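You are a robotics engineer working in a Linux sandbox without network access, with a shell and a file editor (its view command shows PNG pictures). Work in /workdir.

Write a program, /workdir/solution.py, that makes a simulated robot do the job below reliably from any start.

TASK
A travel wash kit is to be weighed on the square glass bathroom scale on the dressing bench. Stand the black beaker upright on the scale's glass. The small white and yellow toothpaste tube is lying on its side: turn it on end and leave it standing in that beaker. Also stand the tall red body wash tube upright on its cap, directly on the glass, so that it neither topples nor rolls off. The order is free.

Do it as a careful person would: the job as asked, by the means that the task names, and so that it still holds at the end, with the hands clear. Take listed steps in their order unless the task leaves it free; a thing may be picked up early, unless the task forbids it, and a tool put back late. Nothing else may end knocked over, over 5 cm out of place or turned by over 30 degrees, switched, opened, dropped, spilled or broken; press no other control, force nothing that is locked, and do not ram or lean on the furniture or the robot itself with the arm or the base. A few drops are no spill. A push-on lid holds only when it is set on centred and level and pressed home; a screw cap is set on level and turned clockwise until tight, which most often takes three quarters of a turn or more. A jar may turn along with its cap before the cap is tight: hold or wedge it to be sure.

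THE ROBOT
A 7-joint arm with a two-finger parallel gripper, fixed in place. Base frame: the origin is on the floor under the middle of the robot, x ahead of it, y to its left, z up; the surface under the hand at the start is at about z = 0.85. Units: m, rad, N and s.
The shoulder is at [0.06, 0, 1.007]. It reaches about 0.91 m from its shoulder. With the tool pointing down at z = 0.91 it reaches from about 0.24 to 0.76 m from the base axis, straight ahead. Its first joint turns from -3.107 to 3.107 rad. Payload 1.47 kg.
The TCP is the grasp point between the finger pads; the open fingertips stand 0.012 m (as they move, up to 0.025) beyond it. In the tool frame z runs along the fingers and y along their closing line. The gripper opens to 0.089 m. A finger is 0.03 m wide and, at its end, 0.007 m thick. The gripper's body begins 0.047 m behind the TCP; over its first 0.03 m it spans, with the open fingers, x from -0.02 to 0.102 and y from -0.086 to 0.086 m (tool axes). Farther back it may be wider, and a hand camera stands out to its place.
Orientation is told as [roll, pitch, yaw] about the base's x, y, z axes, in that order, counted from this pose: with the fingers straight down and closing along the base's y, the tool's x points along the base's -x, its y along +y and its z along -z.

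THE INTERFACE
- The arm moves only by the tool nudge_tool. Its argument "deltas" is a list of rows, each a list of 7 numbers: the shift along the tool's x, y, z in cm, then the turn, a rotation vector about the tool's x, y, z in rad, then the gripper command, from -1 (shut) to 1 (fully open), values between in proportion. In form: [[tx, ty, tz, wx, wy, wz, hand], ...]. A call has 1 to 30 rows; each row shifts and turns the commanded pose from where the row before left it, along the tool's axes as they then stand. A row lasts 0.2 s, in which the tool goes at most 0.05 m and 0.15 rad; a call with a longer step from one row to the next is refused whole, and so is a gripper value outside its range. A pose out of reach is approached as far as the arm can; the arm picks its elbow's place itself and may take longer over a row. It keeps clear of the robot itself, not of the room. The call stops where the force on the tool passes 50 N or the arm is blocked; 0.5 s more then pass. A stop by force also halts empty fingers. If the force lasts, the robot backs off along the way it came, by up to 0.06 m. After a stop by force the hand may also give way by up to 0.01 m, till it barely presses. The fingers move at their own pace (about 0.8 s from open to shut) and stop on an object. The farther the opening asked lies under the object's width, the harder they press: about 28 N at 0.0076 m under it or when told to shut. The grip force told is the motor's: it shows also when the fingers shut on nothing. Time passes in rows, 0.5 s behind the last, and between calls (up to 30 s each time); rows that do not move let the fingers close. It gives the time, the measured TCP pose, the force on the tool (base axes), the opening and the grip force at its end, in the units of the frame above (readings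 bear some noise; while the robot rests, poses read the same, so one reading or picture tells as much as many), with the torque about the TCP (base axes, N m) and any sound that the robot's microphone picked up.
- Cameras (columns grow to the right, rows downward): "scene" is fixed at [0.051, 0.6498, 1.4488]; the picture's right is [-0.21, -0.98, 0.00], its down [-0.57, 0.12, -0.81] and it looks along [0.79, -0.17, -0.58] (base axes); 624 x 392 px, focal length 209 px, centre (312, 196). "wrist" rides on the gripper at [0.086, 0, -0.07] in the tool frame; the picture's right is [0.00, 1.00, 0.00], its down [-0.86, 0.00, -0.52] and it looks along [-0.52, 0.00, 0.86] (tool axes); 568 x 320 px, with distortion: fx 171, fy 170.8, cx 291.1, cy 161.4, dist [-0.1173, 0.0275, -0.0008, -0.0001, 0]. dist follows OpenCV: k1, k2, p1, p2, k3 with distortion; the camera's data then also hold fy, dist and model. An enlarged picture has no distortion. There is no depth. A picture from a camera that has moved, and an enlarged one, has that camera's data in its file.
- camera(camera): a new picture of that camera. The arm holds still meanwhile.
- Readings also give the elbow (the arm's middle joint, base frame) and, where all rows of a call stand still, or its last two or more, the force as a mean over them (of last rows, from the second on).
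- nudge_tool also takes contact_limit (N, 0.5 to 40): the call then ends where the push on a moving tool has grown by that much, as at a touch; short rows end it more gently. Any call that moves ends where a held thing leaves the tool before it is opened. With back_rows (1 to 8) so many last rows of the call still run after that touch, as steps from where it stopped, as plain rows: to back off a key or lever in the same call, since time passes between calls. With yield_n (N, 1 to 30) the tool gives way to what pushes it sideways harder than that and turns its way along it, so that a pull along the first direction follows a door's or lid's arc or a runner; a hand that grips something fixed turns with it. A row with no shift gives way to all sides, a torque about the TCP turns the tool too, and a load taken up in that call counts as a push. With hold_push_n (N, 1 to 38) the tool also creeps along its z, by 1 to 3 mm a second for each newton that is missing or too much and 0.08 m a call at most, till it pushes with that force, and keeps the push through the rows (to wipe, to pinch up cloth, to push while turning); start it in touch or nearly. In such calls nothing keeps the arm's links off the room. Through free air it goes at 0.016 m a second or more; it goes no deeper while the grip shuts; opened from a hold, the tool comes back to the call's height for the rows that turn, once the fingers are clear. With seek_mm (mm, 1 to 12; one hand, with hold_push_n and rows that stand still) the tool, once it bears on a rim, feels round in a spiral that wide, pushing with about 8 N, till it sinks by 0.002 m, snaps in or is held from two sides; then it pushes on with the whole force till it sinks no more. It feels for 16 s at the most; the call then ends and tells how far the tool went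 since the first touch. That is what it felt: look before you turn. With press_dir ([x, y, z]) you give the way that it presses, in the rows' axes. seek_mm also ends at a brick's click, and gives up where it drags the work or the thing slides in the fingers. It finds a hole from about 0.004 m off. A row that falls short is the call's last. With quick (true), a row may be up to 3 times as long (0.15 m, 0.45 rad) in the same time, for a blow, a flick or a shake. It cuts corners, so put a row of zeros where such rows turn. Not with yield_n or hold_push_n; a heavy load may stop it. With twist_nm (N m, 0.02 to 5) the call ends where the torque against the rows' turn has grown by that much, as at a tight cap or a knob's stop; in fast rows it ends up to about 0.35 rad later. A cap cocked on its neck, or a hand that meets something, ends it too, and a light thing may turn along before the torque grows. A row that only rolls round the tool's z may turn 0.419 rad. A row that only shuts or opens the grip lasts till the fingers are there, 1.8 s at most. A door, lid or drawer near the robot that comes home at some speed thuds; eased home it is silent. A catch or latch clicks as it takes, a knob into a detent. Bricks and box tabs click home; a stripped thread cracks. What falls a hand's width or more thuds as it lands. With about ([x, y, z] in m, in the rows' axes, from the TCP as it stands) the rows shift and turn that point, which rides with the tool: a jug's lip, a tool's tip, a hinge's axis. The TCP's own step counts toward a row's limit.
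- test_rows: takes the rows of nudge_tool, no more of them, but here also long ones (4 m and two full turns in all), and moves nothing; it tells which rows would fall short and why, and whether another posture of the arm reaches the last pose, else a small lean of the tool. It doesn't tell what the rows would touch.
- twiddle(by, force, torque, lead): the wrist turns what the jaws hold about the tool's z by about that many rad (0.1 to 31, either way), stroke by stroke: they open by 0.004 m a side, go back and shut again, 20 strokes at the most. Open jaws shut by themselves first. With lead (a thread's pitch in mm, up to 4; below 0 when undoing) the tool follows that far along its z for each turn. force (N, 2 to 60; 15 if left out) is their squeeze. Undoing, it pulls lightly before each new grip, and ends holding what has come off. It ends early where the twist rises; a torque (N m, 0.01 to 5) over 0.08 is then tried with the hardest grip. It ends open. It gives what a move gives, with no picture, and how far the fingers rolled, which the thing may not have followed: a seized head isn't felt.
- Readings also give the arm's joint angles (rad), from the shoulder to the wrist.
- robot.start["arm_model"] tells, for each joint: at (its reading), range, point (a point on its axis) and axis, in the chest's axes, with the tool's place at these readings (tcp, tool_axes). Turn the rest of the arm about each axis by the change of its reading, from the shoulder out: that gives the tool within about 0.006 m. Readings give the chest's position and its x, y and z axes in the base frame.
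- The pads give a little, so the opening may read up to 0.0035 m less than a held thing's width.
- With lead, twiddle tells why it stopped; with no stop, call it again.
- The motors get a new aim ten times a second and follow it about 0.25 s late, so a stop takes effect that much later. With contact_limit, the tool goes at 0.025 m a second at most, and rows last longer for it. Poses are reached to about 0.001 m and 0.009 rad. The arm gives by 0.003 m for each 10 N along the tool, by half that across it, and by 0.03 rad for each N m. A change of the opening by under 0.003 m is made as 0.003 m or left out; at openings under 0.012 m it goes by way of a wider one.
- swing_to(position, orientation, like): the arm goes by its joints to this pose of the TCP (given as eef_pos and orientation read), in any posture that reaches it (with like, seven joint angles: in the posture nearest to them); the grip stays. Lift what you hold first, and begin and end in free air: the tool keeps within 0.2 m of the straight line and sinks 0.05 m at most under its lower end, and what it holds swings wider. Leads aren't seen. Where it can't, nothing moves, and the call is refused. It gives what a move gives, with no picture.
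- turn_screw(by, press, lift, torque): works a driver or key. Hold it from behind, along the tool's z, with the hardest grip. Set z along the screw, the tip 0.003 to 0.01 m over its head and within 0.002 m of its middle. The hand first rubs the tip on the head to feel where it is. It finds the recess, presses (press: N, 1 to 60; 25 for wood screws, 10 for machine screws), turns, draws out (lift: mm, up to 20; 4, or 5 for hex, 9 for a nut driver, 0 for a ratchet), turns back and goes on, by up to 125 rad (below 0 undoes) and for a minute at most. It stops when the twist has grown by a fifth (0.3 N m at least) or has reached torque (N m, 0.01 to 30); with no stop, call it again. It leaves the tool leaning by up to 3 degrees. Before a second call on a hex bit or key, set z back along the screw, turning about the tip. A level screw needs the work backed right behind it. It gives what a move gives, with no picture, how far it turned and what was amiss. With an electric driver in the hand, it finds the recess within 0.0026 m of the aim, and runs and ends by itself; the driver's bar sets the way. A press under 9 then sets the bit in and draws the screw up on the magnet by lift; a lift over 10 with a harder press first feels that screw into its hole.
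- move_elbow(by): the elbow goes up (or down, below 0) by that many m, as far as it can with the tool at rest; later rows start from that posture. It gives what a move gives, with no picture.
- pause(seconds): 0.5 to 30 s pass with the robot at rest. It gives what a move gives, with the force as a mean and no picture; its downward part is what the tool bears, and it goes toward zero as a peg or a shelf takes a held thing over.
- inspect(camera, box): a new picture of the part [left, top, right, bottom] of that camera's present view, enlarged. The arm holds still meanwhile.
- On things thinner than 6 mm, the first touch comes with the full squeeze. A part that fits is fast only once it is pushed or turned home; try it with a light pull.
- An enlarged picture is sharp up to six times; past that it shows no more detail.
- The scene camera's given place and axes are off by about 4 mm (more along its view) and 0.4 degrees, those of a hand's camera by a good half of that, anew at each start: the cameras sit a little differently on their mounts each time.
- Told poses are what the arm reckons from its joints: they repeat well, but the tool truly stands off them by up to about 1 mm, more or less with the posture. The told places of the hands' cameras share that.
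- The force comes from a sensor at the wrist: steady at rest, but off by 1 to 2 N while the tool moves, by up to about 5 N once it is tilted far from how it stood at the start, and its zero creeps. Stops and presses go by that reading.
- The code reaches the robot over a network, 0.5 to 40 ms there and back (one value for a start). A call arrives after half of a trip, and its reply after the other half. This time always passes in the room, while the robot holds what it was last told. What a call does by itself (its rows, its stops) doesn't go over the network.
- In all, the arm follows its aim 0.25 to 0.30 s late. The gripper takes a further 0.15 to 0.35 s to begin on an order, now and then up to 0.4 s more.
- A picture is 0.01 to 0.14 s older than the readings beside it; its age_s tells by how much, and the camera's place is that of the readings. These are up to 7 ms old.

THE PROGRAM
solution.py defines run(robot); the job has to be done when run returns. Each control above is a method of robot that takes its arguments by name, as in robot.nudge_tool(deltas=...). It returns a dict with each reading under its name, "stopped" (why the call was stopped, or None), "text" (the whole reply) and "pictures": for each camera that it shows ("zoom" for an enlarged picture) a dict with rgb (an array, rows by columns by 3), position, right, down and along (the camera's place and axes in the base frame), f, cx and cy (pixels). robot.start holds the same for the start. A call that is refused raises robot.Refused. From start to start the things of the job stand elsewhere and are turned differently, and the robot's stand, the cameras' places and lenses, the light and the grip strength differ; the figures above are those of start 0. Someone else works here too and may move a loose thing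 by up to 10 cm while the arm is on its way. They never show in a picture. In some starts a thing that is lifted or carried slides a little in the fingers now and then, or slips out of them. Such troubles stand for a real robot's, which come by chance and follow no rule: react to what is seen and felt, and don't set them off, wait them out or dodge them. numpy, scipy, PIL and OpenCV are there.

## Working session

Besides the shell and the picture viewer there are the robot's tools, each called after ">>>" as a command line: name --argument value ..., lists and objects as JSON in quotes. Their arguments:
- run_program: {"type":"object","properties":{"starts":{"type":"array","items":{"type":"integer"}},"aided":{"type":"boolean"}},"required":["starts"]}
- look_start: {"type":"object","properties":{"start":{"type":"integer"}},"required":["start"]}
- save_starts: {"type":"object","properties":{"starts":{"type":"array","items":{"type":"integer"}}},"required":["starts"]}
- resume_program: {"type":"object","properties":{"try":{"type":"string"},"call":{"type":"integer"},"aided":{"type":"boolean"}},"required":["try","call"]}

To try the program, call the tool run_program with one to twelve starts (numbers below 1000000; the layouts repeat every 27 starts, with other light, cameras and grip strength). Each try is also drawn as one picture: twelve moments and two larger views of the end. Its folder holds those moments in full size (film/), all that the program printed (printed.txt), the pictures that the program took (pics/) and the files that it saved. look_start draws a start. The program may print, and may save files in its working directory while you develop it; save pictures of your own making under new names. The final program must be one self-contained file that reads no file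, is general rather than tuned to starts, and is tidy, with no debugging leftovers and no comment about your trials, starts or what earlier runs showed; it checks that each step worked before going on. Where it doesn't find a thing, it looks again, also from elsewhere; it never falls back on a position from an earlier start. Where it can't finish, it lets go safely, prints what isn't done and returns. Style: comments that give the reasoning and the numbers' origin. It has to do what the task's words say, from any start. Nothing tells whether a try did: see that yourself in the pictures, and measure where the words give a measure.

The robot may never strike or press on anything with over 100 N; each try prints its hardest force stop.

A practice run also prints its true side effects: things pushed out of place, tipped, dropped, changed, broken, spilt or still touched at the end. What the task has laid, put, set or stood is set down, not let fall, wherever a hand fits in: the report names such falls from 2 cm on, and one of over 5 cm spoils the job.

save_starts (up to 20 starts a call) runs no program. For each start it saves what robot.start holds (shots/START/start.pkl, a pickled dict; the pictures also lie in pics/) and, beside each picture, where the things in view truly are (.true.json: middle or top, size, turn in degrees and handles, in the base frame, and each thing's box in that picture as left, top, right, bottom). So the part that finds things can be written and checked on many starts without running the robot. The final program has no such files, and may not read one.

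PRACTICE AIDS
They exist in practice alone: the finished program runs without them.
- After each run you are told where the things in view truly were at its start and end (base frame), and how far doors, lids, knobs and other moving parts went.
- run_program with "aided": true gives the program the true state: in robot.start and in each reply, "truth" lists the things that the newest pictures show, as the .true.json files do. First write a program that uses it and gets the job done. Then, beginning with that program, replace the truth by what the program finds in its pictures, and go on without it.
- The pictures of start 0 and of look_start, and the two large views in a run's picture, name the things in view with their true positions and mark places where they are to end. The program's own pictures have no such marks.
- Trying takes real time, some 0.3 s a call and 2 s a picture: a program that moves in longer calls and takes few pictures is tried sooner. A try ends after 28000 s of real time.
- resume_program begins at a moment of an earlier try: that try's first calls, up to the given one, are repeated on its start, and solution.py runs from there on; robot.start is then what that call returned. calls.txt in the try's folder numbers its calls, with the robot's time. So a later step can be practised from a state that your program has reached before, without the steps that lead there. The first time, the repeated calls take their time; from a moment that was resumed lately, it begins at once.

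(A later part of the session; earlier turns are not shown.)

View /workdir/runs/013_start122/film.png

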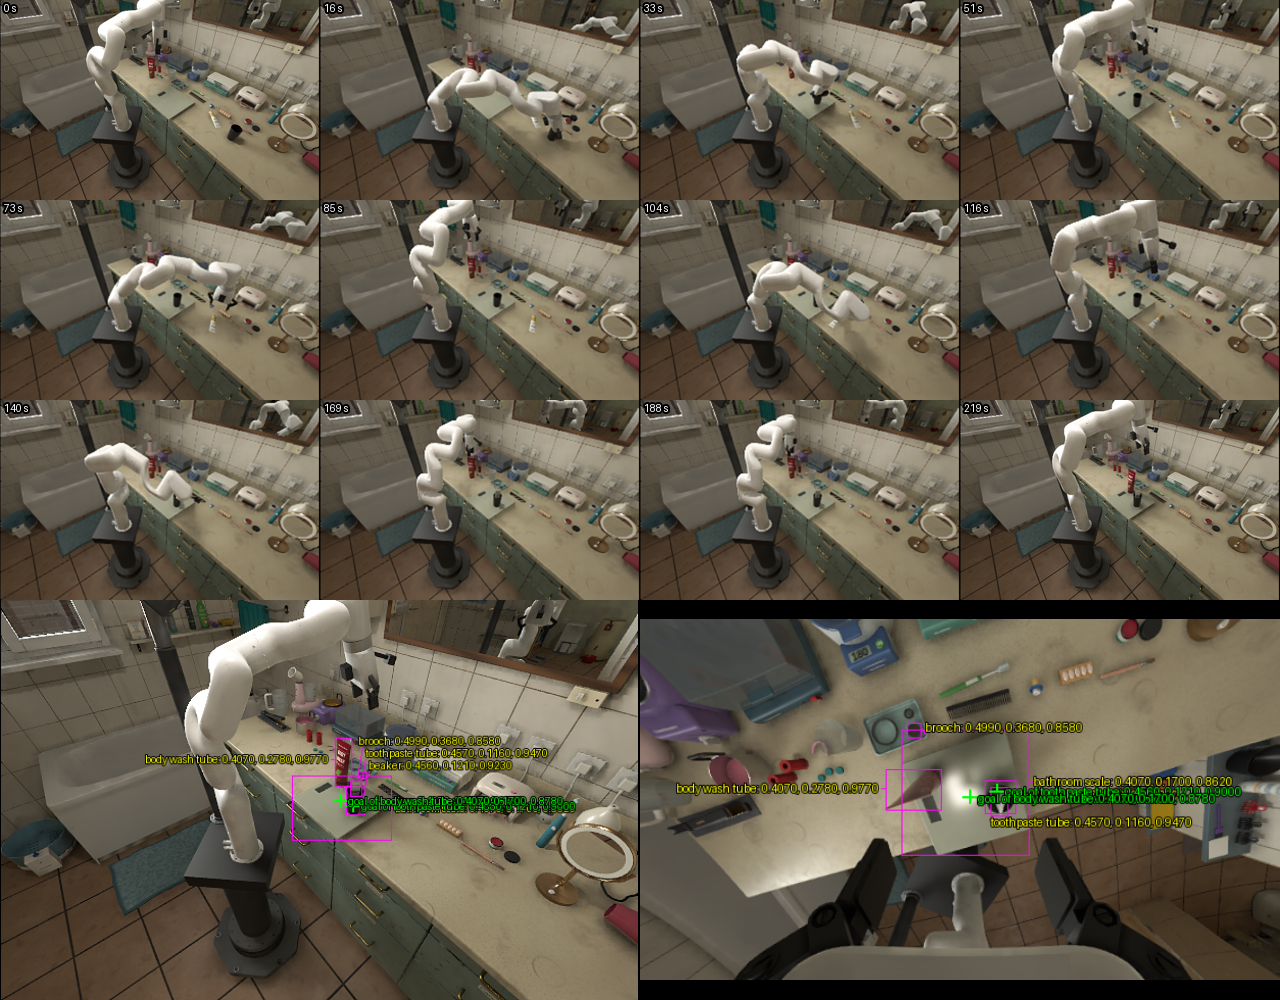

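>>> run_program --starts '[124,125,126,127,128,129,130,131,132,133,134,135]'

```text
start 124: the program ran to its end; ended at 135 s after 78 calls; force stops 0; side effects: none; picture: runs/014_start124/film.png
truly, at the start (base frame, m): beaker middle [0.677, 0.037, 0.898], turned 167.0 degrees; bathroom scale middle [0.456, 0.173, 0.862], turned -135.0 degrees; toothpaste tube middle [0.795, -0.254, 0.864], turned -58.0 degrees; body wash tube middle [0.114, 0.517, 0.952], turned 149.0 degrees; brooch middle [0.498, 0.368, 0.858], turned -135.0 degrees; bangle middle [0.464, 0.434, 0.86], turned -135.0 degrees; trinket dish middle [0.484, 0.414, 0.857], turned -45.0 degrees; soaking beaker middle [0.41, 0.516, 0.893], turned -135.0 degrees; signet ring middle [0.53, 0.396, 0.858], turned -135.0 degrees; cleaning tablet middle [0.315, 0.52, 0.853], turned -135.0 degrees; cleaning tablet middle [0.298, 0.548, 0.853], turned -135.0 degrees; comb middle [0.626, 0.251, 0.852], turned -47.0 degrees
truly, at the end (base frame, m): beaker middle [0.509, 0.12, 0.923], turned -176.0 degrees; bathroom scale middle [0.456, 0.173, 0.862], turned -135.0 degrees; toothpaste tube middle [0.513, 0.114, 0.947], turned 105.0 degrees; body wash tube middle [0.455, 0.28, 0.977], turned 105.0 degrees; body wash flip cap middle [0.455, 0.28, 0.878], turned to -0.0 degrees (shut 0.0, open 130.0)
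truly, parts that move: teeth drawer slides from 0 (shut) to 380 (open) mm: 0 at the start, 0 to 0 on the way, 0 at the end; make-up drawer slides from 0 (shut) to 380 (open) mm: 0 at the start, 0 to 0 on the way, 0 at the end; toothpaste flip cap turns from 0 (shut) to 130 (open) degrees: 0 at the start, 0 to 0 on the way, -0 at the end; make-up mirror button slides from 0 (shut) to 3 (open) mm: -0 at the start, -0 to -0 on the way, -0 at the end; roller heater switch turns from -10 (shut) to 10 (open) degrees: -10 at the start, -10 to -10 on the way, -10 at the end; ultrasonic cleaner start button slides from 0 (shut) to 3 (open) mm: -0 at the start, -0 to -0 on the way, -0 at the end; body wash flip cap turns from 0 (shut) to 130 (open) degrees: -0 at the start, -0 to -0 on the way, -0 at the end; straightener jaw turns from 0 (shut) to 11 (open) degrees: 11 at the start, 11 to 11 on the way, 11 at the end
Done: the beaker stands on the scale's glass.
Done: the toothpaste tube stands in the beaker on the scale.
Done: the body wash tube stands on the scale's glass.

start 125: the program ran to its end; ended at 149 s after 90 calls; force stops 0; side effects: none; picture: runs/014_start125/film.png
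truly, at the start (base frame, m): beaker middle [0.768, -0.188, 0.898], turned 61.0 degrees; bathroom scale middle [0.449, 0.197, 0.862], turned 35.0 degrees; toothpaste tube middle [0.77, 0.013, 0.864], turned 4.0 degrees; body wash tube middle [0.226, 0.431, 0.952], turned 42.0 degrees
truly, at the end (base frame, m): beaker middle [0.486, 0.192, 0.923], turned 176.0 degrees; bathroom scale middle [0.449, 0.197, 0.862], turned 35.0 degrees; toothpaste tube middle [0.487, 0.188, 0.947], turned 120.0 degrees; body wash tube middle [0.385, 0.245, 0.977], turned 15.0 degrees; body wash flip cap middle [0.385, 0.245, 0.878], turned to -0.0 degrees (shut 0.0, open 130.0); cleaning tablet middle [0.385, 0.52, 0.853], turned -135.0 degrees; soaking beaker middle [0.481, 0.516, 0.893], turned -135.0 degrees
truly, parts that move: toothpaste flip cap turns from 0 (shut) to 130 (open) degrees: 0 at the start, 0 to 0 on the way, -0 at the end; make-up mirror glass turns from 0 (shut) to 40 (open) degrees: 0 at the start, 0 to 0 on the way, 0 at the end; body wash flip cap turns from 0 (shut) to 130 (open) degrees: -0 at the start, -0 to -0 on the way, -0 at the end; ultrasonic cleaner start button slides from 0 (shut) to 3 (open) mm: -0 at the start, -0 to -0 on the way, -0 at the end
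Done: the beaker stands on the scale's glass.
Done: the toothpaste tube stands in the beaker on the scale.
Done: the body wash tube stands on the scale's glass.

start 126: the program ran to its end; ended at 160 s after 100 calls; force stops 0; side effects: none; picture: runs/014_start126/film.png
truly, at the start (base frame, m): beaker middle [0.54, -0.012, 0.898], turned -146.0 degrees; bathroom scale middle [0.424, 0.219, 0.862], turned -41.0 degrees; toothpaste tube middle [0.799, -0.164, 0.864], turned -10.0 degrees; body wash tube middle [0.264, 0.357, 0.952], turned -100.0 degrees
truly, at the end (base frame, m): beaker middle [0.481, 0.172, 0.923], turned -111.0 degrees; bathroom scale middle [0.424, 0.219, 0.862], turned -41.0 degrees; toothpaste tube middle [0.483, 0.166, 0.947], turned 119.0 degrees; body wash tube middle [0.362, 0.268, 0.977], turned -120.0 degrees; body wash flip cap middle [0.362, 0.268, 0.878], turned to -0.0 degrees (shut 0.0, open 130.0)
truly, parts that move: toothpaste flip cap turns from 0 (shut) to 130 (open) degrees: 0 at the start, 0 to 0 on the way, -0 at the end; body wash flip cap turns from 0 (shut) to 130 (open) degrees: -0 at the start, -0 to -0 on the way, -0 at the end; make-up mirror button slides from 0 (shut) to 3 (open) mm: -0 at the start, -0 to -0 on the way, -0 at the end; make-up mirror glass turns from 0 (shut) to 40 (open) degrees: 0 at the start, 0 to 0 on the way, 0 at the end; ultrasonic cleaner start button slides from 0 (shut) to 3 (open) mm: -0 at the start, -0 to -0 on the way, -0 at the end; steriliser start button slides from 0 (shut) to 3 (open) mm: -0 at the start, -0 to -0 on the way, -0 at the end
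Setback: the toothpaste tube has slipped in the fingers.
Done: the beaker stands on the scale's glass.
Done: the toothpaste tube stands in the beaker on the scale.
Done: the body wash tube stands on the scale's glass.

start 127: the program ran to its end; ended at 170 s after 102 calls; force stops 0; side effects: none; picture: runs/014_start127/film.png
truly, at the start (base frame, m): beaker middle [0.515, 0.375, 0.898], turned -60.0 degrees; bathroom scale middle [0.22, 0.349, 0.862], turned -90.0 degrees; toothpaste tube middle [0.704, 0.333, 0.864], turned 167.0 degrees; body wash tube middle [-0.003, 0.409, 0.952], turned -101.0 degrees
truly, at the end (base frame, m): beaker middle [0.297, 0.349, 0.923], turned -45.0 degrees; bathroom scale middle [0.22, 0.349, 0.862], turned -90.0 degrees; toothpaste tube middle [0.305, 0.347, 0.947], turned 150.0 degrees; body wash tube middle [0.143, 0.421, 0.977], turned -120.0 degrees; body wash flip cap middle [0.143, 0.421, 0.878], turned to -0.0 degrees (shut 0.0, open 130.0)
truly, parts that move: toothpaste flip cap turns from 0 (shut) to 130 (open) degrees: 0 at the start, 0 to 0 on the way, -0 at the end; ultrasonic cleaner start button slides from 0 (shut) to 3 (open) mm: -0 at the start, -0 to -0 on the way, -0 at the end; steriliser start button slides from 0 (shut) to 3 (open) mm: -0 at the start, -0 to -0 on the way, -0 at the end; make-up mirror glass turns from 0 (shut) to 40 (open) degrees: 0 at the start, 0 to 0 on the way, 0 at the end; body wash flip cap turns from 0 (shut) to 130 (open) degrees: -0 at the start, -0 to -0 on the way, -0 at the end
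Done: the beaker stands on the scale's glass.
Done: the toothpaste tube stands in the beaker on the scale.
Done: the body wash tube stands on the scale's glass.

start 128: the program ran to its end; ended at 168 s after 99 calls; force stops 0; side effects: none; picture: runs/014_start128/film.png
truly, at the start (base frame, m): beaker middle [0.832, -0.108, 0.898], turned 69.0 degrees; bathroom scale middle [0.454, 0.124, 0.862], turned 39.0 degrees; toothpaste tube middle [0.805, -0.288, 0.864], turned -17.0 degrees; body wash tube middle [0.351, 0.402, 0.952], turned 110.0 degrees
truly, at the end (base frame, m): beaker middle [0.503, 0.068, 0.923], turned 144.0 degrees; bathroom scale middle [0.454, 0.124, 0.862], turned 39.0 degrees; toothpaste tube middle [0.509, 0.065, 0.947], turned 105.0 degrees; body wash tube middle [0.405, 0.183, 0.977], turned 90.0 degrees; body wash flip cap middle [0.405, 0.183, 0.878], turned to -0.0 degrees (shut 0.0, open 130.0)
truly, parts that move: toothpaste flip cap turns from 0 (shut) to 130 (open) degrees: 0 at the start, 0 to 0 on the way, -0 at the end; make-up mirror glass turns from 0 (shut) to 40 (open) degrees: 0 at the start, 0 to 0 on the way, 0 at the end; make-up mirror button slides from 0 (shut) to 3 (open) mm: -0 at the start, -0 to -0 on the way, -0 at the end; teeth drawer slides from 0 (shut) to 380 (open) mm: 0 at the start, 0 to 0 on the way, 0 at the end; soaps drawer slides from 0 (shut) to 380 (open) mm: 0 at the start, 0 to 0 on the way, 0 at the end; body wash flip cap turns from 0 (shut) to 130 (open) degrees: -0 at the start, -0 to -0 on the way, -0 at the end; ultrasonic cleaner start button slides from 0 (shut) to 3 (open) mm: -0 at the start, -0 to -0 on the way, -0 at the end; make-up drawer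 slides from 0 (shut) to 380 (open) mm: 0 at the start, 0 to 0 on the way, 0 at the end
The beaker is not as expected; looking again.
The beaker is not as expected; looking again.
Done: the beaker stands on the scale's glass.
Done: the toothpaste tube stands in the beaker on the scale.
Done: the body wash tube stands on the scale's glass.

start 129: the program ran to its end; ended at 175 s after 103 calls; force stops 0; side effects: none; picture: runs/014_start129/film.png
truly, at the start (base frame, m): beaker middle [0.622, -0.144, 0.898], turned 5.0 degrees; bathroom scale middle [0.44, 0.149, 0.862], turned -140.0 degrees; toothpaste tube middle [0.721, -0.108, 0.864], turned 127.0 degrees; body wash tube middle [0.273, 0.471, 0.952], turned 85.0 degrees
truly, at the end (base frame, m): beaker middle [0.485, 0.098, 0.923], turned 106.0 degrees; bathroom scale middle [0.44, 0.149, 0.862], turned -140.0 degrees; toothpaste tube middle [0.487, 0.092, 0.947], turned 105.0 degrees; body wash tube middle [0.448, 0.255, 0.977], turned 45.0 degrees; body wash flip cap middle [0.448, 0.255, 0.878], turned to -0.0 degrees (shut 0.0, open 130.0)
truly, parts that move: toothpaste flip cap turns from 0 (shut) to 130 (open) degrees: 0 at the start, 0 to 0 on the way, -0 at the end; make-up mirror glass turns from 0 (shut) to 40 (open) degrees: 0 at the start, 0 to 0 on the way, 0 at the end; ultrasonic cleaner start button slides from 0 (shut) to 3 (open) mm: -0 at the start, -0 to -0 on the way, -0 at the end; make-up mirror button slides from 0 (shut) to 3 (open) mm: -0 at the start, -0 to -0 on the way, -0 at the end; body wash flip cap turns from 0 (shut) to 130 (open) degrees: -0 at the start, -0 to -0 on the way, -0 at the end; roller heater switch turns from -10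 (shut) to 10 (open) degrees: -10 at the start, -10 to -10 on the way, -10 at the end
The beaker is not as expected; looking again.
Done: the beaker stands on the scale's glass.
Done: the toothpaste tube stands in the beaker on the scale.
Done: the body wash tube stands on the scale's glass.

start 130: the program ran to its end; ended at 127 s after 81 calls; force stops 0; side effects: none; picture: runs/014_start130/film.png
truly, at the start (base frame, m): beaker middle [0.612, 0.019, 0.898], turned 129.0 degrees; bathroom scale middle [0.491, 0.209, 0.862], turned -135.0 degrees; toothpaste tube middle [0.826, -0.013, 0.864], turned -45.0 degrees; body wash tube middle [0.356, 0.393, 0.952], turned 160.0 degrees
truly, at the end (base frame, m): beaker middle [0.545, 0.158, 0.923], turned 143.0 degrees; bathroom scale middle [0.491, 0.209, 0.862], turned -135.0 degrees; toothpaste tube middle [0.545, 0.155, 0.947], turned 90.0 degrees; body wash tube middle [0.49, 0.316, 0.977], turned 149.0 degrees; body wash flip cap middle [0.49, 0.316, 0.878], turned to -0.0 degrees (shut 0.0, open 130.0)
truly, parts that move: toothpaste flip cap turns from 0 (shut) to 130 (open) degrees: 0 at the start, 0 to 0 on the way, -0 at the end; body wash flip cap turns from 0 (shut) to 130 (open) degrees: -0 at the start, -0 to -0 on the way, -0 at the end; roller heater switch turns from -10 (shut) to 10 (open) degrees: -10 at the start, -10 to -10 on the way, -10 at the end; ultrasonic cleaner start button slides from 0 (shut) to 3 (open) mm: -0 at the start, -0 to -0 on the way, -0 at the end
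Done: the beaker stands on the scale's glass.
Done: the toothpaste tube stands in the beaker on the scale.
Done: the body wash tube stands on the scale's glass.

start 131: the program ran to its end; ended at 187 s after 113 calls; force stops 0; side effects: none; picture: runs/014_start131/film.png
truly, at the start (base frame, m): beaker middle [0.339, 0.273, 0.898], turned -151.0 degrees; bathroom scale middle [0.186, 0.397, 0.862], turned -131.0 degrees; toothpaste tube middle [0.653, 0.042, 0.864], turned 126.0 degrees; body wash tube middle [-0.015, 0.619, 0.952], turned 101.0 degrees; body wash flip cap middle [-0.015, 0.619, 0.853], turned to -0.0 degrees (shut 0.0, open 130.0)
truly, at the end (base frame, m): beaker middle [0.243, 0.348, 0.923], turned -119.0 degrees; bathroom scale middle [0.186, 0.397, 0.862], turned -131.0 degrees; toothpaste tube middle [0.248, 0.347, 0.947], turned 150.0 degrees; body wash tube middle [0.128, 0.446, 0.977], turned 90.0 degrees; body wash flip cap middle [0.128, 0.446, 0.878], turned to -0.0 degrees (shut 0.0, open 130.0); brooch middle [0.286, 0.581, 0.858], turned -135.0 degrees
truly, parts that move: body wash flip cap turns from 0 (shut) to 130 (open) degrees: -0 at the start, -0 to -0 on the way, -0 at the end; toothpaste flip cap turns from 0 (shut) to 130 (open) degrees: 0 at the start, 0 to 0 on the way, -0 at the end; steriliser start button slides from 0 (shut) to 3 (open) mm: -0 at the start, -0 to -0 on the way, -0 at the end; make-up mirror glass turns from 0 (shut) to 40 (open) degrees: 0 at the start, 0 to 0 on the way, 0 at the end; make-up mirror button slides from 0 (shut) to 3 (open) mm: -0 at the start, -0 to -0 on the way, -0 at the end; ultrasonic cleaner start button slides from 0 (shut) to 3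 (open) mm: -0 at the start, -0 to -0 on the way, -0 at the end
The beaker is not as expected; looking again.
Done: the beaker stands on the scale's glass.
Done: the toothpaste tube stands in the beaker on the scale.
Done: the body wash tube stands on the scale's glass.

start 132: the program ran to its end; ended at 223 s after 137 calls; force stops 0; side effects: none; picture: runs/014_start132/film.png
truly, at the start (base frame, m): beaker middle [0.344, -0.612, 0.898], turned 85.0 degrees; bathroom scale middle [0.343, -0.177, 0.862], turned -179.0 degrees; toothpaste tube middle [0.293, -0.404, 0.864], turned 148.0 degrees; body wash tube middle [0.295, 0.098, 0.952], turned -4.0 degrees; brooch middle [0.563, -0.092, 0.858], turned 180.0 degrees; bangle middle [0.585, -0.022, 0.86], turned 180.0 degrees; trinket dish middle [0.585, -0.05, 0.857], turned -90.0 degrees; signet ring middle [0.605, -0.095, 0.858], turned 180.0 degrees; body wash flip cap middle [0.295, 0.098, 0.853], turned to -0.0 degrees (shut 0.0, open 130.0)
truly, at the end (base frame, m): beaker middle [0.347, -0.246, 0.923], turned -154.0 degrees; bathroom scale middle [0.343, -0.177, 0.862], turned -179.0 degrees; toothpaste tube middle [0.346, -0.255, 0.947], turned 59.0 degrees; body wash tube middle [0.417, -0.1, 0.977], turned -30.0 degrees; body wash flip cap middle [0.417, -0.1, 0.878], turned to -0.0 degrees (shut 0.0, open 130.0); comb middle [0.57, -0.265, 0.852], turned -92.0 degrees
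truly, parts that move: body wash flip cap turns from 0 (shut) to 130 (open) degrees: -0 at the start, -0 to -0 on the way, -0 at the end; ultrasonic cleaner start button slides from 0 (shut) to 3 (open) mm: -0 at the start, -0 to -0 on the way, -0 at the end; toothpaste flip cap turns from 0 (shut) to 130 (open) degrees: 0 at the start, 0 to 0 on the way, -0 at the end; steriliser start button slides from 0 (shut) to 3 (open) mm: -0 at the start, -0 to -0 on the way, -0 at the end; ultrasonic cleaner lid turns from 0 (shut) to 95 (open) degrees: -0 at the start, -0 to -0 on the way, -0 at the end; steriliser lid turns from 0 (shut) to 98 (open) degrees: -0 at the start, -0 to -0 on the way, -0 at the end
Setback: the toothpaste tube has slipped in the fingers.
Setback: no clear way to move the toothpaste tube.
Done: the beaker stands on the scale's glass.
Done: the toothpaste tube stands in the beaker on the scale.
Done: the body wash tube stands on the scale's glass.

start 133: the program ran to its end; ended at 203 s after 124 calls; force stops 0; side effects: none; picture: runs/014_start133/film.png
truly, at the start (base frame, m): beaker middle [0.704, 0.031, 0.898], turned 96.0 degrees; bathroom scale middle [0.527, 0.173, 0.862], turned -135.0 degrees; toothpaste tube middle [0.808, -0.182, 0.864], turned -154.0 degrees; body wash tube middle [0.248, 0.494, 0.952], turned -87.0 degrees
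truly, at the end (base frame, m): beaker middle [0.578, 0.12, 0.923], turned 112.0 degrees; bathroom scale middle [0.527, 0.173, 0.862], turned -135.0 degrees; toothpaste tube middle [0.578, 0.112, 0.947], turned 90.0 degrees; body wash tube middle [0.521, 0.273, 0.977], turned -120.0 degrees; body wash flip cap middle [0.521, 0.273, 0.878], turned to -0.0 degrees (shut 0.0, open 130.0); soaking beaker middle [0.481, 0.516, 0.893], turned -135.0 degrees
truly, parts that move: toothpaste flip cap turns from 0 (shut) to 130 (open) degrees: 0 at the start, 0 to 0 on the way, -0 at the end; make-up mirror glass turns from 0 (shut) to 40 (open) degrees: 0 at the start, 0 to 0 on the way, 0 at the end; steriliser start button slides from 0 (shut) to 3 (open) mm: -0 at the start, -0 to -0 on the way, -0 at the end; ultrasonic cleaner start button slides from 0 (shut) to 3 (open) mm: -0 at the start, -0 to -0 on the way, -0 at the end; body wash flip cap turns from 0 (shut) to 130 (open) degrees: -0 at the start, -0 to -0 on the way, -0 at the end; roller heater switch turns from -10 (shut) to 10 (open) degrees: -10 at the start, -10 to -10 on the way, -10 at the end; ultrasonic cleaner lid turns from 0 (shut) to 95 (open) degrees: -0 at the start, -0 to -0 on the way, -0 at the end
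Setback: the toothpaste tube has slipped in the fingers.
Done: the beaker stands on the scale's glass.
Done: the toothpaste tube stands in the beaker on the scale.
Done: the body wash tube stands on the scale's glass.

start 134: the program ran to its end; ended at 209 s after 134 calls; force stops 0; side effects: none; picture: runs/014_start134/film.png
truly, at the start (base frame, m): beaker middle [0.33, -0.407, 0.898], turned -135.0 degrees; bathroom scale middle [0.395, -0.2, 0.862], turned 180.0 degrees; toothpaste tube middle [0.487, -0.652, 0.864], turned -104.0 degrees; body wash tube middle [0.365, 0.222, 0.952], turned -175.0 degrees
truly, at the end (base frame, m): beaker middle [0.395, -0.272, 0.923], turned -121.0 degrees; bathroom scale middle [0.395, -0.2, 0.862], turned 180.0 degrees; toothpaste tube middle [0.391, -0.279, 0.947], turned 59.0 degrees; body wash tube middle [0.471, -0.123, 0.977], turned 135.0 degrees; soaking beaker middle [0.605, 0.075, 0.893], turned 180.0 degrees; cleaning tablet middle [0.54, 0.145, 0.853], turned 180.0 degrees; bangle middle [0.585, -0.022, 0.86], turned 180.0 degrees; cleaning tablet middle [0.548, 0.177, 0.853], turned 180.0 degrees; body wash flip cap middle [0.471, -0.123, 0.878], turned to -0.0 degrees (shut 0.0, open 130.0); small heated roller middle [0.595, 0.245, 0.88], turned 180.0 degrees; trinket dish middle [0.585, -0.05, 0.857], turned -90.0 degrees; cleaning tablet middle [0.54, 0.209, 0.853], turned 180.0 degrees; mouth guard middle [0.618, 0.168, 0.855], turned -120.0 degrees; brooch middle [0.563, -0.092, 0.858], turned 180.0 degrees
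truly, parts that move: body wash flip cap turns from 0 (shut) to 130 (open) degrees: -0 at the start, -0 to -0 on the way, -0 at the end; ultrasonic cleaner start button slides from 0 (shut) to 3 (open) mm: -0 at the start, -0 to -0 on the way, -0 at the end; toothpaste flip cap turns from 0 (shut) to 130 (open) degrees: 0 at the start, 0 to 0 on the way, -0 at the end; ultrasonic cleaner lid turns from 0 (shut) to 95 (open) degrees: -0 at the start, -0 to -0 on the way, -0 at the end; steriliser lid turns from 0 (shut) to 98 (open) degrees: -0 at the start, -0 to -0 on the way, -0 at the end; roller heater switch turns from -10 (shut) to 10 (open) degrees: -10 at the start, -10 to -10 on the way, -10 at the end; make-up mirror glass turns from 0 (shut) to 40 (open) degrees: 0 at the start, 0 to 0 on the way, 0 at the end; nail lamp button slides from 0 (shut) to 3 (open) mm: -0 at the start, -0 to -0 on the way, -0 at the end
The toothpaste tube is not as expected; looking again.
Setback: could not get the fingers round the toothpaste tube.
Done: the beaker stands on the scale's glass.
Done: the toothpaste tube stands in the beaker on the scale.
Done: the body wash tube stands on the scale's glass.

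start 135: the program ran to its end; ended at 138 s after 82 calls; force stops 0; side effects: none; picture: runs/014_start135/film.png
truly, at the start (base frame, m): beaker middle [0.622, -0.038, 0.898], turned -165.0 degrees; bathroom scale middle [0.456, 0.173, 0.862], turned -135.0 degrees; toothpaste tube middle [0.809, -0.131, 0.864], turned -26.0 degrees; body wash tube middle [0.211, 0.518, 0.952], turned 62.0 degrees; soaking beaker middle [0.41, 0.516, 0.893], turned -135.0 degrees; bangle middle [0.464, 0.434, 0.86], turned -135.0 degrees; brooch middle [0.498, 0.368, 0.858], turned -135.0 degrees; trinket dish middle [0.484, 0.414, 0.857], turned -45.0 degrees; cleaning tablet middle [0.315, 0.52, 0.853], turned -135.0 degrees; signet ring middle [0.53, 0.396, 0.858], turned -135.0 degrees; cleaning tablet middle [0.298, 0.548, 0.853], turned -135.0 degrees; body wash flip cap middle [0.211, 0.518, 0.853], turned to -0.0 degrees (shut 0.0, open 130.0); cleaning tablet middle [0.269, 0.565, 0.853], turned -135.0 degrees; mouth guard middle [0.354, 0.591, 0.855], turned -75.0 degrees
truly, at the end (base frame, m): beaker middle [0.505, 0.124, 0.923], turned -138.0 degrees; bathroom scale middle [0.456, 0.173, 0.862], turned -135.0 degrees; toothpaste tube middle [0.506, 0.121, 0.947], turned 120.0 degrees; body wash tube middle [0.451, 0.277, 0.977], turned 30.0 degrees; soaking beaker middle [0.41, 0.516, 0.893], turned -135.0 degrees; body wash flip cap middle [0.451, 0.277, 0.878], turned to -0.0 degrees (shut 0.0, open 130.0); cleaning tablet middle [0.315, 0.52, 0.853], turned -135.0 degrees; bangle middle [0.464, 0.434, 0.86], turned -135.0 degrees; cleaning tablet middle [0.298, 0.548, 0.853], turned -135.0 degrees
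truly, parts that move: body wash flip cap turns from 0 (shut) to 130 (open) degrees: -0 at the start, -0 to -0 on the way, -0 at the end; toothpaste flip cap turns from 0 (shut) to 130 (open) degrees: 0 at the start, 0 to 0 on the way, -0 at the end; teeth drawer slides from 0 (shut) to 380 (open) mm: 0 at the start, 0 to 0 on the way, 0 at the end; make-up mirror button slides from 0 (shut) to 3 (open) mm: -0 at the start, -0 to -0 on the way, -0 at the end; ultrasonic cleaner start button slides from 0 (shut) to 3 (open) mm: -0 at the start, -0 to -0 on the way, -0 at the end; roller heater switch turns from -10 (shut) to 10 (open) degrees: -10 at the start, -10 to -10 on the way, -10 at the end; make-up drawer slides from 0 (shut) to 380 (open) mm: 0 at the start, 0 to 0 on the way, 0 at the end; ultrasonic cleaner lid turns from 0 (shut) to 95 (open) degrees: -0 at the start, -0 to -0 on the way, -0 at the end
The beaker is not as expected; looking again.
Done: the beaker stands on the scale's glass.
Done: the toothpaste tube stands in the beaker on the scale.
Done: the body wash tube stands on the scale's glass.
```

>>> run_program --starts '[136,137,138]'

```text
start 136: the program ran to its end; ended at 128 s after 76 calls; force stops 0; side effects: none; picture: runs/015_start136/film.png
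truly, at the start (base frame, m): beaker middle [0.682, -0.003, 0.898], turned 91.0 degrees; bathroom scale middle [0.491, 0.138, 0.862], turned -135.0 degrees; toothpaste tube middle [0.764, -0.207, 0.864], turned 41.0 degrees; body wash tube middle [0.297, 0.431, 0.952], turned 38.0 degrees
truly, at the end (base frame, m): beaker middle [0.543, 0.088, 0.923], turned 104.0 degrees; bathroom scale middle [0.491, 0.138, 0.862], turned -135.0 degrees; toothpaste tube middle [0.542, 0.082, 0.947], turned 104.0 degrees; body wash tube middle [0.491, 0.245, 0.977], turned 0.0 degrees; body wash flip cap middle [0.491, 0.245, 0.878], turned to -0.0 degrees (shut 0.0, open 130.0)
truly, parts that move: toothpaste flip cap turns from 0 (shut) to 130 (open) degrees: 0 at the start, 0 to 0 on the way, -0 at the end; ultrasonic cleaner start button slides from 0 (shut) to 3 (open) mm: -0 at the start, -0 to -0 on the way, -0 at the end; body wash flip cap turns from 0 (shut) to 130 (open) degrees: -0 at the start, -0 to -0 on the way, -0 at the end; roller heater switch turns from -10 (shut) to 10 (open) degrees: -10 at the start, -10 to -10 on the way, -10 at the end; ultrasonic cleaner lid turns from 0 (shut) to 95 (open) degrees: -0 at the start, -0 to -0 on the way, -0 at the end
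Done: the beaker stands on the scale's glass.
Done: the toothpaste tube stands in the beaker on the scale.
Done: the body wash tube stands on the scale's glass.

start 137: the program ran to its end; ended at 166 s after 104 calls; force stops 0; side effects: none; picture: runs/015_start137/film.png
truly, at the start (base frame, m): beaker middle [0.641, 0.058, 0.898], turned 128.0 degrees; bathroom scale middle [0.421, 0.209, 0.862], turned -135.0 degrees; toothpaste tube middle [0.703, -0.082, 0.864], turned 74.0 degrees; body wash tube middle [0.234, 0.305, 0.952], turned 92.0 degrees; brooch middle [0.463, 0.404, 0.858], turned -135.0 degrees
truly, at the end (base frame, m): beaker middle [0.472, 0.16, 0.923], turned 142.0 degrees; bathroom scale middle [0.421, 0.209, 0.862], turned -135.0 degrees; toothpaste tube middle [0.473, 0.157, 0.947], turned 135.0 degrees; body wash tube middle [0.419, 0.312, 0.977], turned 75.0 degrees; body wash flip cap middle [0.419, 0.312, 0.878], turned to -0.0 degrees (shut 0.0, open 130.0); comb middle [0.59, 0.286, 0.852], turned -47.0 degrees; brooch middle [0.463, 0.404, 0.858], turned -135.0 degrees
truly, parts that move: body wash flip cap turns from 0 (shut) to 130 (open) degrees: -0 at the start, -0 to -0 on the way, -0 at the end; toothpaste flip cap turns from 0 (shut) to 130 (open) degrees: 0 at the start, 0 to 0 on the way, -0 at the end; steriliser start button slides from 0 (shut) to 3 (open) mm: -0 at the start, -0 to -0 on the way, -0 at the end; ultrasonic cleaner start button slides from 0 (shut) to 3 (open) mm: -0 at the start, -0 to -0 on the way, -0 at the end; steriliser lid turns from 0 (shut) to 98 (open) degrees: -0 at the start, -0 to -0 on the way, -0 at the end; make-up mirror glass turns from 0 (shut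) to 40 (open) degrees: 0 at the start, 0 to 0 on the way, 0 at the end; roller heater switch turns from -10 (shut) to 10 (open) degrees: -10 at the start, -10 to -10 on the way, -10 at the end; ultrasonic cleaner lid turns from 0 (shut) to 95 (open) degrees: -0 at the start, -0 to -0 on the way, -0 at the end
Done: the beaker stands on the scale's glass.
Done: the toothpaste tube stands in the beaker on the scale.
Done: the body wash tube stands on the scale's glass.

start 138: the program ran to its end; ended at 227 s after 140 calls; force stops 0; side effects: none; picture: runs/015_start138/film.png
truly, at the start (base frame, m): beaker middle [0.612, -0.15, 0.898], turned 0.0 degrees; bathroom scale middle [0.456, 0.173, 0.862], turned -135.0 degrees; toothpaste tube middle [0.694, 0.023, 0.864], turned -38.0 degrees; body wash tube middle [0.266, 0.44, 0.952], turned -15.0 degrees
truly, at the end (base frame, m): beaker middle [0.505, 0.124, 0.923], turned 57.0 degrees; bathroom scale middle [0.456, 0.173, 0.862], turned -135.0 degrees; toothpaste tube middle [0.505, 0.116, 0.947], turned 104.0 degrees; body wash tube middle [0.448, 0.285, 0.977], turned -45.0 degrees
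truly, parts that move: toothpaste flip cap turns from 0 (shut) to 130 (open) degrees: 0 at the start, 0 to 0 on the way, -0 at the end; teeth drawer slides from 0 (shut) to 380 (open) mm: 0 at the start, 0 to 0 on the way, 0 at the end; ultrasonic cleaner start button slides from 0 (shut) to 3 (open) mm: -0 at the start, -0 to -0 on the way, -0 at the end; ultrasonic cleaner lid turns from 0 (shut) to 95 (open) degrees: -0 at the start, -0 to -0 on the way, -0 at the end; body wash flip cap turns from 0 (shut) to 130 (open) degrees: -0 at the start, -0 to -0 on the way, -0 at the end; steriliser start button slides from 0 (shut) to 3 (open) mm: -0 at the start, -0 to -0 on the way, -0 at the end; roller heater switch turns from -10 (shut) to 10 (open) degrees: -10 at the start, -10 to -10 on the way, -10 at the end
Setback: the beaker has slipped in the fingers.
Setback: the toothpaste tube has slipped in the fingers.
Done: the beaker stands on the scale's glass.
Done: the toothpaste tube stands in the beaker on the scale.
Done: the body wash tube stands on the scale's glass.
```

```bash
cd /workdir && md5sum solution.py dev/final_v1.py && ls runs/014_start132 && for d in runs/01[345]_start*; do echo "$(basename $d) slips=$(grep -c slipped $d/printed.txt) beakerslip=$(grep -c 'beaker has slipped' $d/printed.txt) other=$(grep Setback $d/printed.txt | grep -vc slipped) notdone=$(grep -c NOT $d/printed.txt)"; done
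```

```text
9f768150813b5a0d9212d935e1d3d864  solution.py
9f768150813b5a0d9212d935e1d3d864  dev/final_v1.py
calls.txt
film
film.png
pics
printed.txt
solution.py
013_start112 slips=2 beakerslip=1 other=0 notdone=0
013_start113 slips=1 beakerslip=0 other=0 notdone=0
013_start114 slips=0 beakerslip=0 other=0 notdone=0
013_start115 slips=0 beakerslip=0 other=0 notdone=0
013_start116 slips=1 beakerslip=0 other=0 notdone=0
013_start117 slips=0 beakerslip=0 other=0 notdone=0
013_start118 slips=1 beakerslip=0 other=0 notdone=0
013_start119 slips=0 beakerslip=0 other=0 notdone=0
013_start120 slips=0 beakerslip=0 other=0 notdone=0
013_start121 slips=0 beakerslip=0 other=0 notdone=0
013_start122 slips=2 beakerslip=0 other=1 notdone=0
013_start123 slips=1 beakerslip=0 other=0 notdone=0
014_start124 slips=0 beakerslip=0 other=0 notdone=0
014_start125 slips=0 beakerslip=0 other=0 notdone=0
014_start126 slips=1 beakerslip=0 other=0 notdone=0
014_start127 slips=0 beakerslip=0 other=0 notdone=0
014_start128 slips=0 beakerslip=0 other=0 notdone=0
014_start129 slips=0 beakerslip=0 other=0 notdone=0
014_start130 slips=0 beakerslip=0 other=0 notdone=0
014_start131 slips=0 beakerslip=0 other=0 notdone=0
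014_start132 slips=1 beakerslip=0 other=1 notdone=0
014_start133 slips=1 beakerslip=0 other=0 notdone=0
014_start134 slips=0 beakerslip=0 other=1 notdone=0
014_start135 slips=0 beakerslip=0 other=0 notdone=0
015_start136 slips=0 beakerslip=0 other=0 notdone=0
015_start137 slips=0 beakerslip=0 other=0 notdone=0
015_start138 slips=2 beakerslip=1 other=0 notdone=0
```

```bash
cd /workdir && python - <<'EOF'
import numpy as np
# true end places as reported: scale x,y,yaw | beaker | paste | wash
T={112:(.456,.173,-135,.512,.119,.515,.112,.459,.272),113:(.456,.173,-135,.508,.12,.51,.112,.453,.274),
114:(.395,-.2,180,.392,-.272,.387,-.273,.47,-.126),115:(.491,.209,-135,.544,.155,.548,.149,.491,.312),
116:(.272,.435,139,.33,.385,.337,.383,.213,.486),117:(.491,.209,-135,.54,.158,.537,.164,.49,.316),
118:(.481,.187,135,.534,.134,.538,.123,.42,.238),119:(.456,.244,-135,.508,.193,.509,.189,.458,.35),
120:(.365,-.149,-178,.366,-.218,.37,-.216,.439,-.076),121:(.262,.314,144,.32,.273,.316,.273,.198,.358),
122:(.407,.17,-136,.456,.121,.457,.116,.407,.278),123:(.491,.209,-135,.546,.155,.548,.162,.491,.311),
124:(.456,.173,-135,.509,.12,.513,.114,.455,.28),125:(.449,.197,35,.486,.192,.487,.188,.385,.245),
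126:(.424,.219,-41,.481,.172,.483,.166,.362,.268),127:(.22,.349,-90,.297,.349,.305,.347,.143,.421),
128:(.454,.124,39,.503,.068,.509,.065,.405,.183),129:(.44,.149,-140,.485,.098,.487,.092,.448,.255),
130:(.491,.209,-135,.545,.158,.545,.155,.49,.316),131:(.186,.397,-131,.243,.348,.248,.347,.128,.446),
132:(.343,-.177,-179,.347,-.246,.346,-.255,.417,-.1),133:(.527,.173,-135,.578,.12,.578,.112,.521,.273),
134:(.395,-.2,180,.395,-.272,.391,-.279,.471,-.123),135:(.456,.173,-135,.505,.124,.506,.121,.451,.277),
136:(.491,.138,-135,.543,.088,.542,.082,.491,.245),137:(.421,.209,-135,.472,.16,.473,.157,.419,.312),
138:(.456,.173,-135,.505,.124,.505,.116,.448,.285)}
R=[]
for k,t in T.items():
    s=np.array(t[:2]);a=np.radians(t[2]);M=np.array([[np.cos(a),np.sin(a)],[-np.sin(a),np.cos(a)]])
    b,p,w=np.array(t[3:]).reshape(3,2)
    R.append((.1375-.025-abs(M@(b-s)).max(),.1375-.025-abs(M@(w-s)).max(),np.linalg.norm(p-b),np.linalg.norm(w-b)))
R=1000*np.array(R);print(len(R),'foot margin beaker/wash, paste off axis, wash-beaker (mm)\nmin',R.min(0).round(),'\nmax',R.max(0).round())
EOF
```

```text
27 foot margin beaker/wash, paste off axis, wash-beaker (mm)
min [ 35.  28.   3. 114.] 
max [ 85.  40.  12. 171.]
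```

View /workdir/runs/015_start138/film.png

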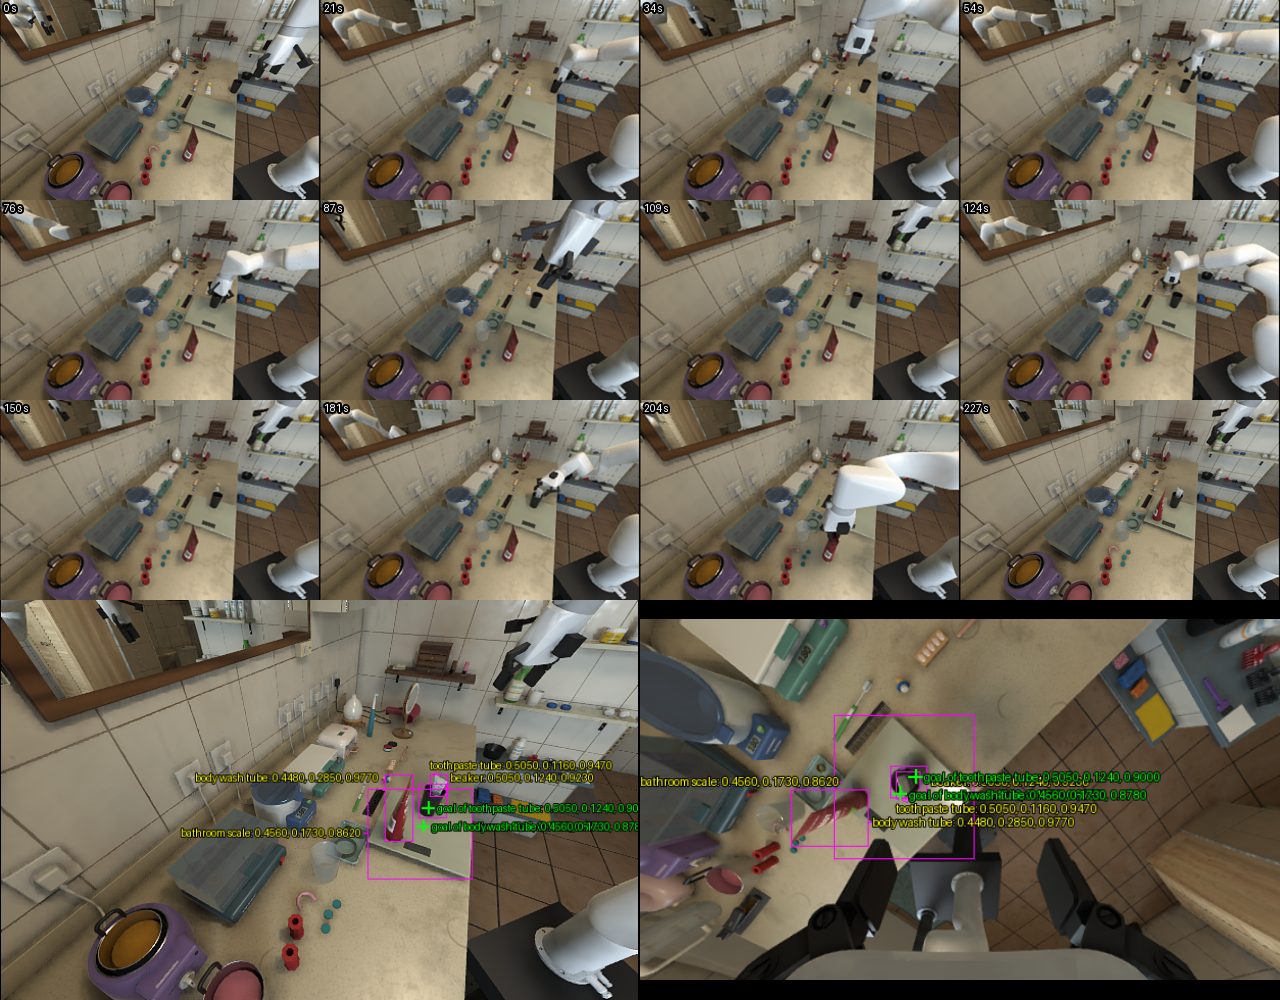

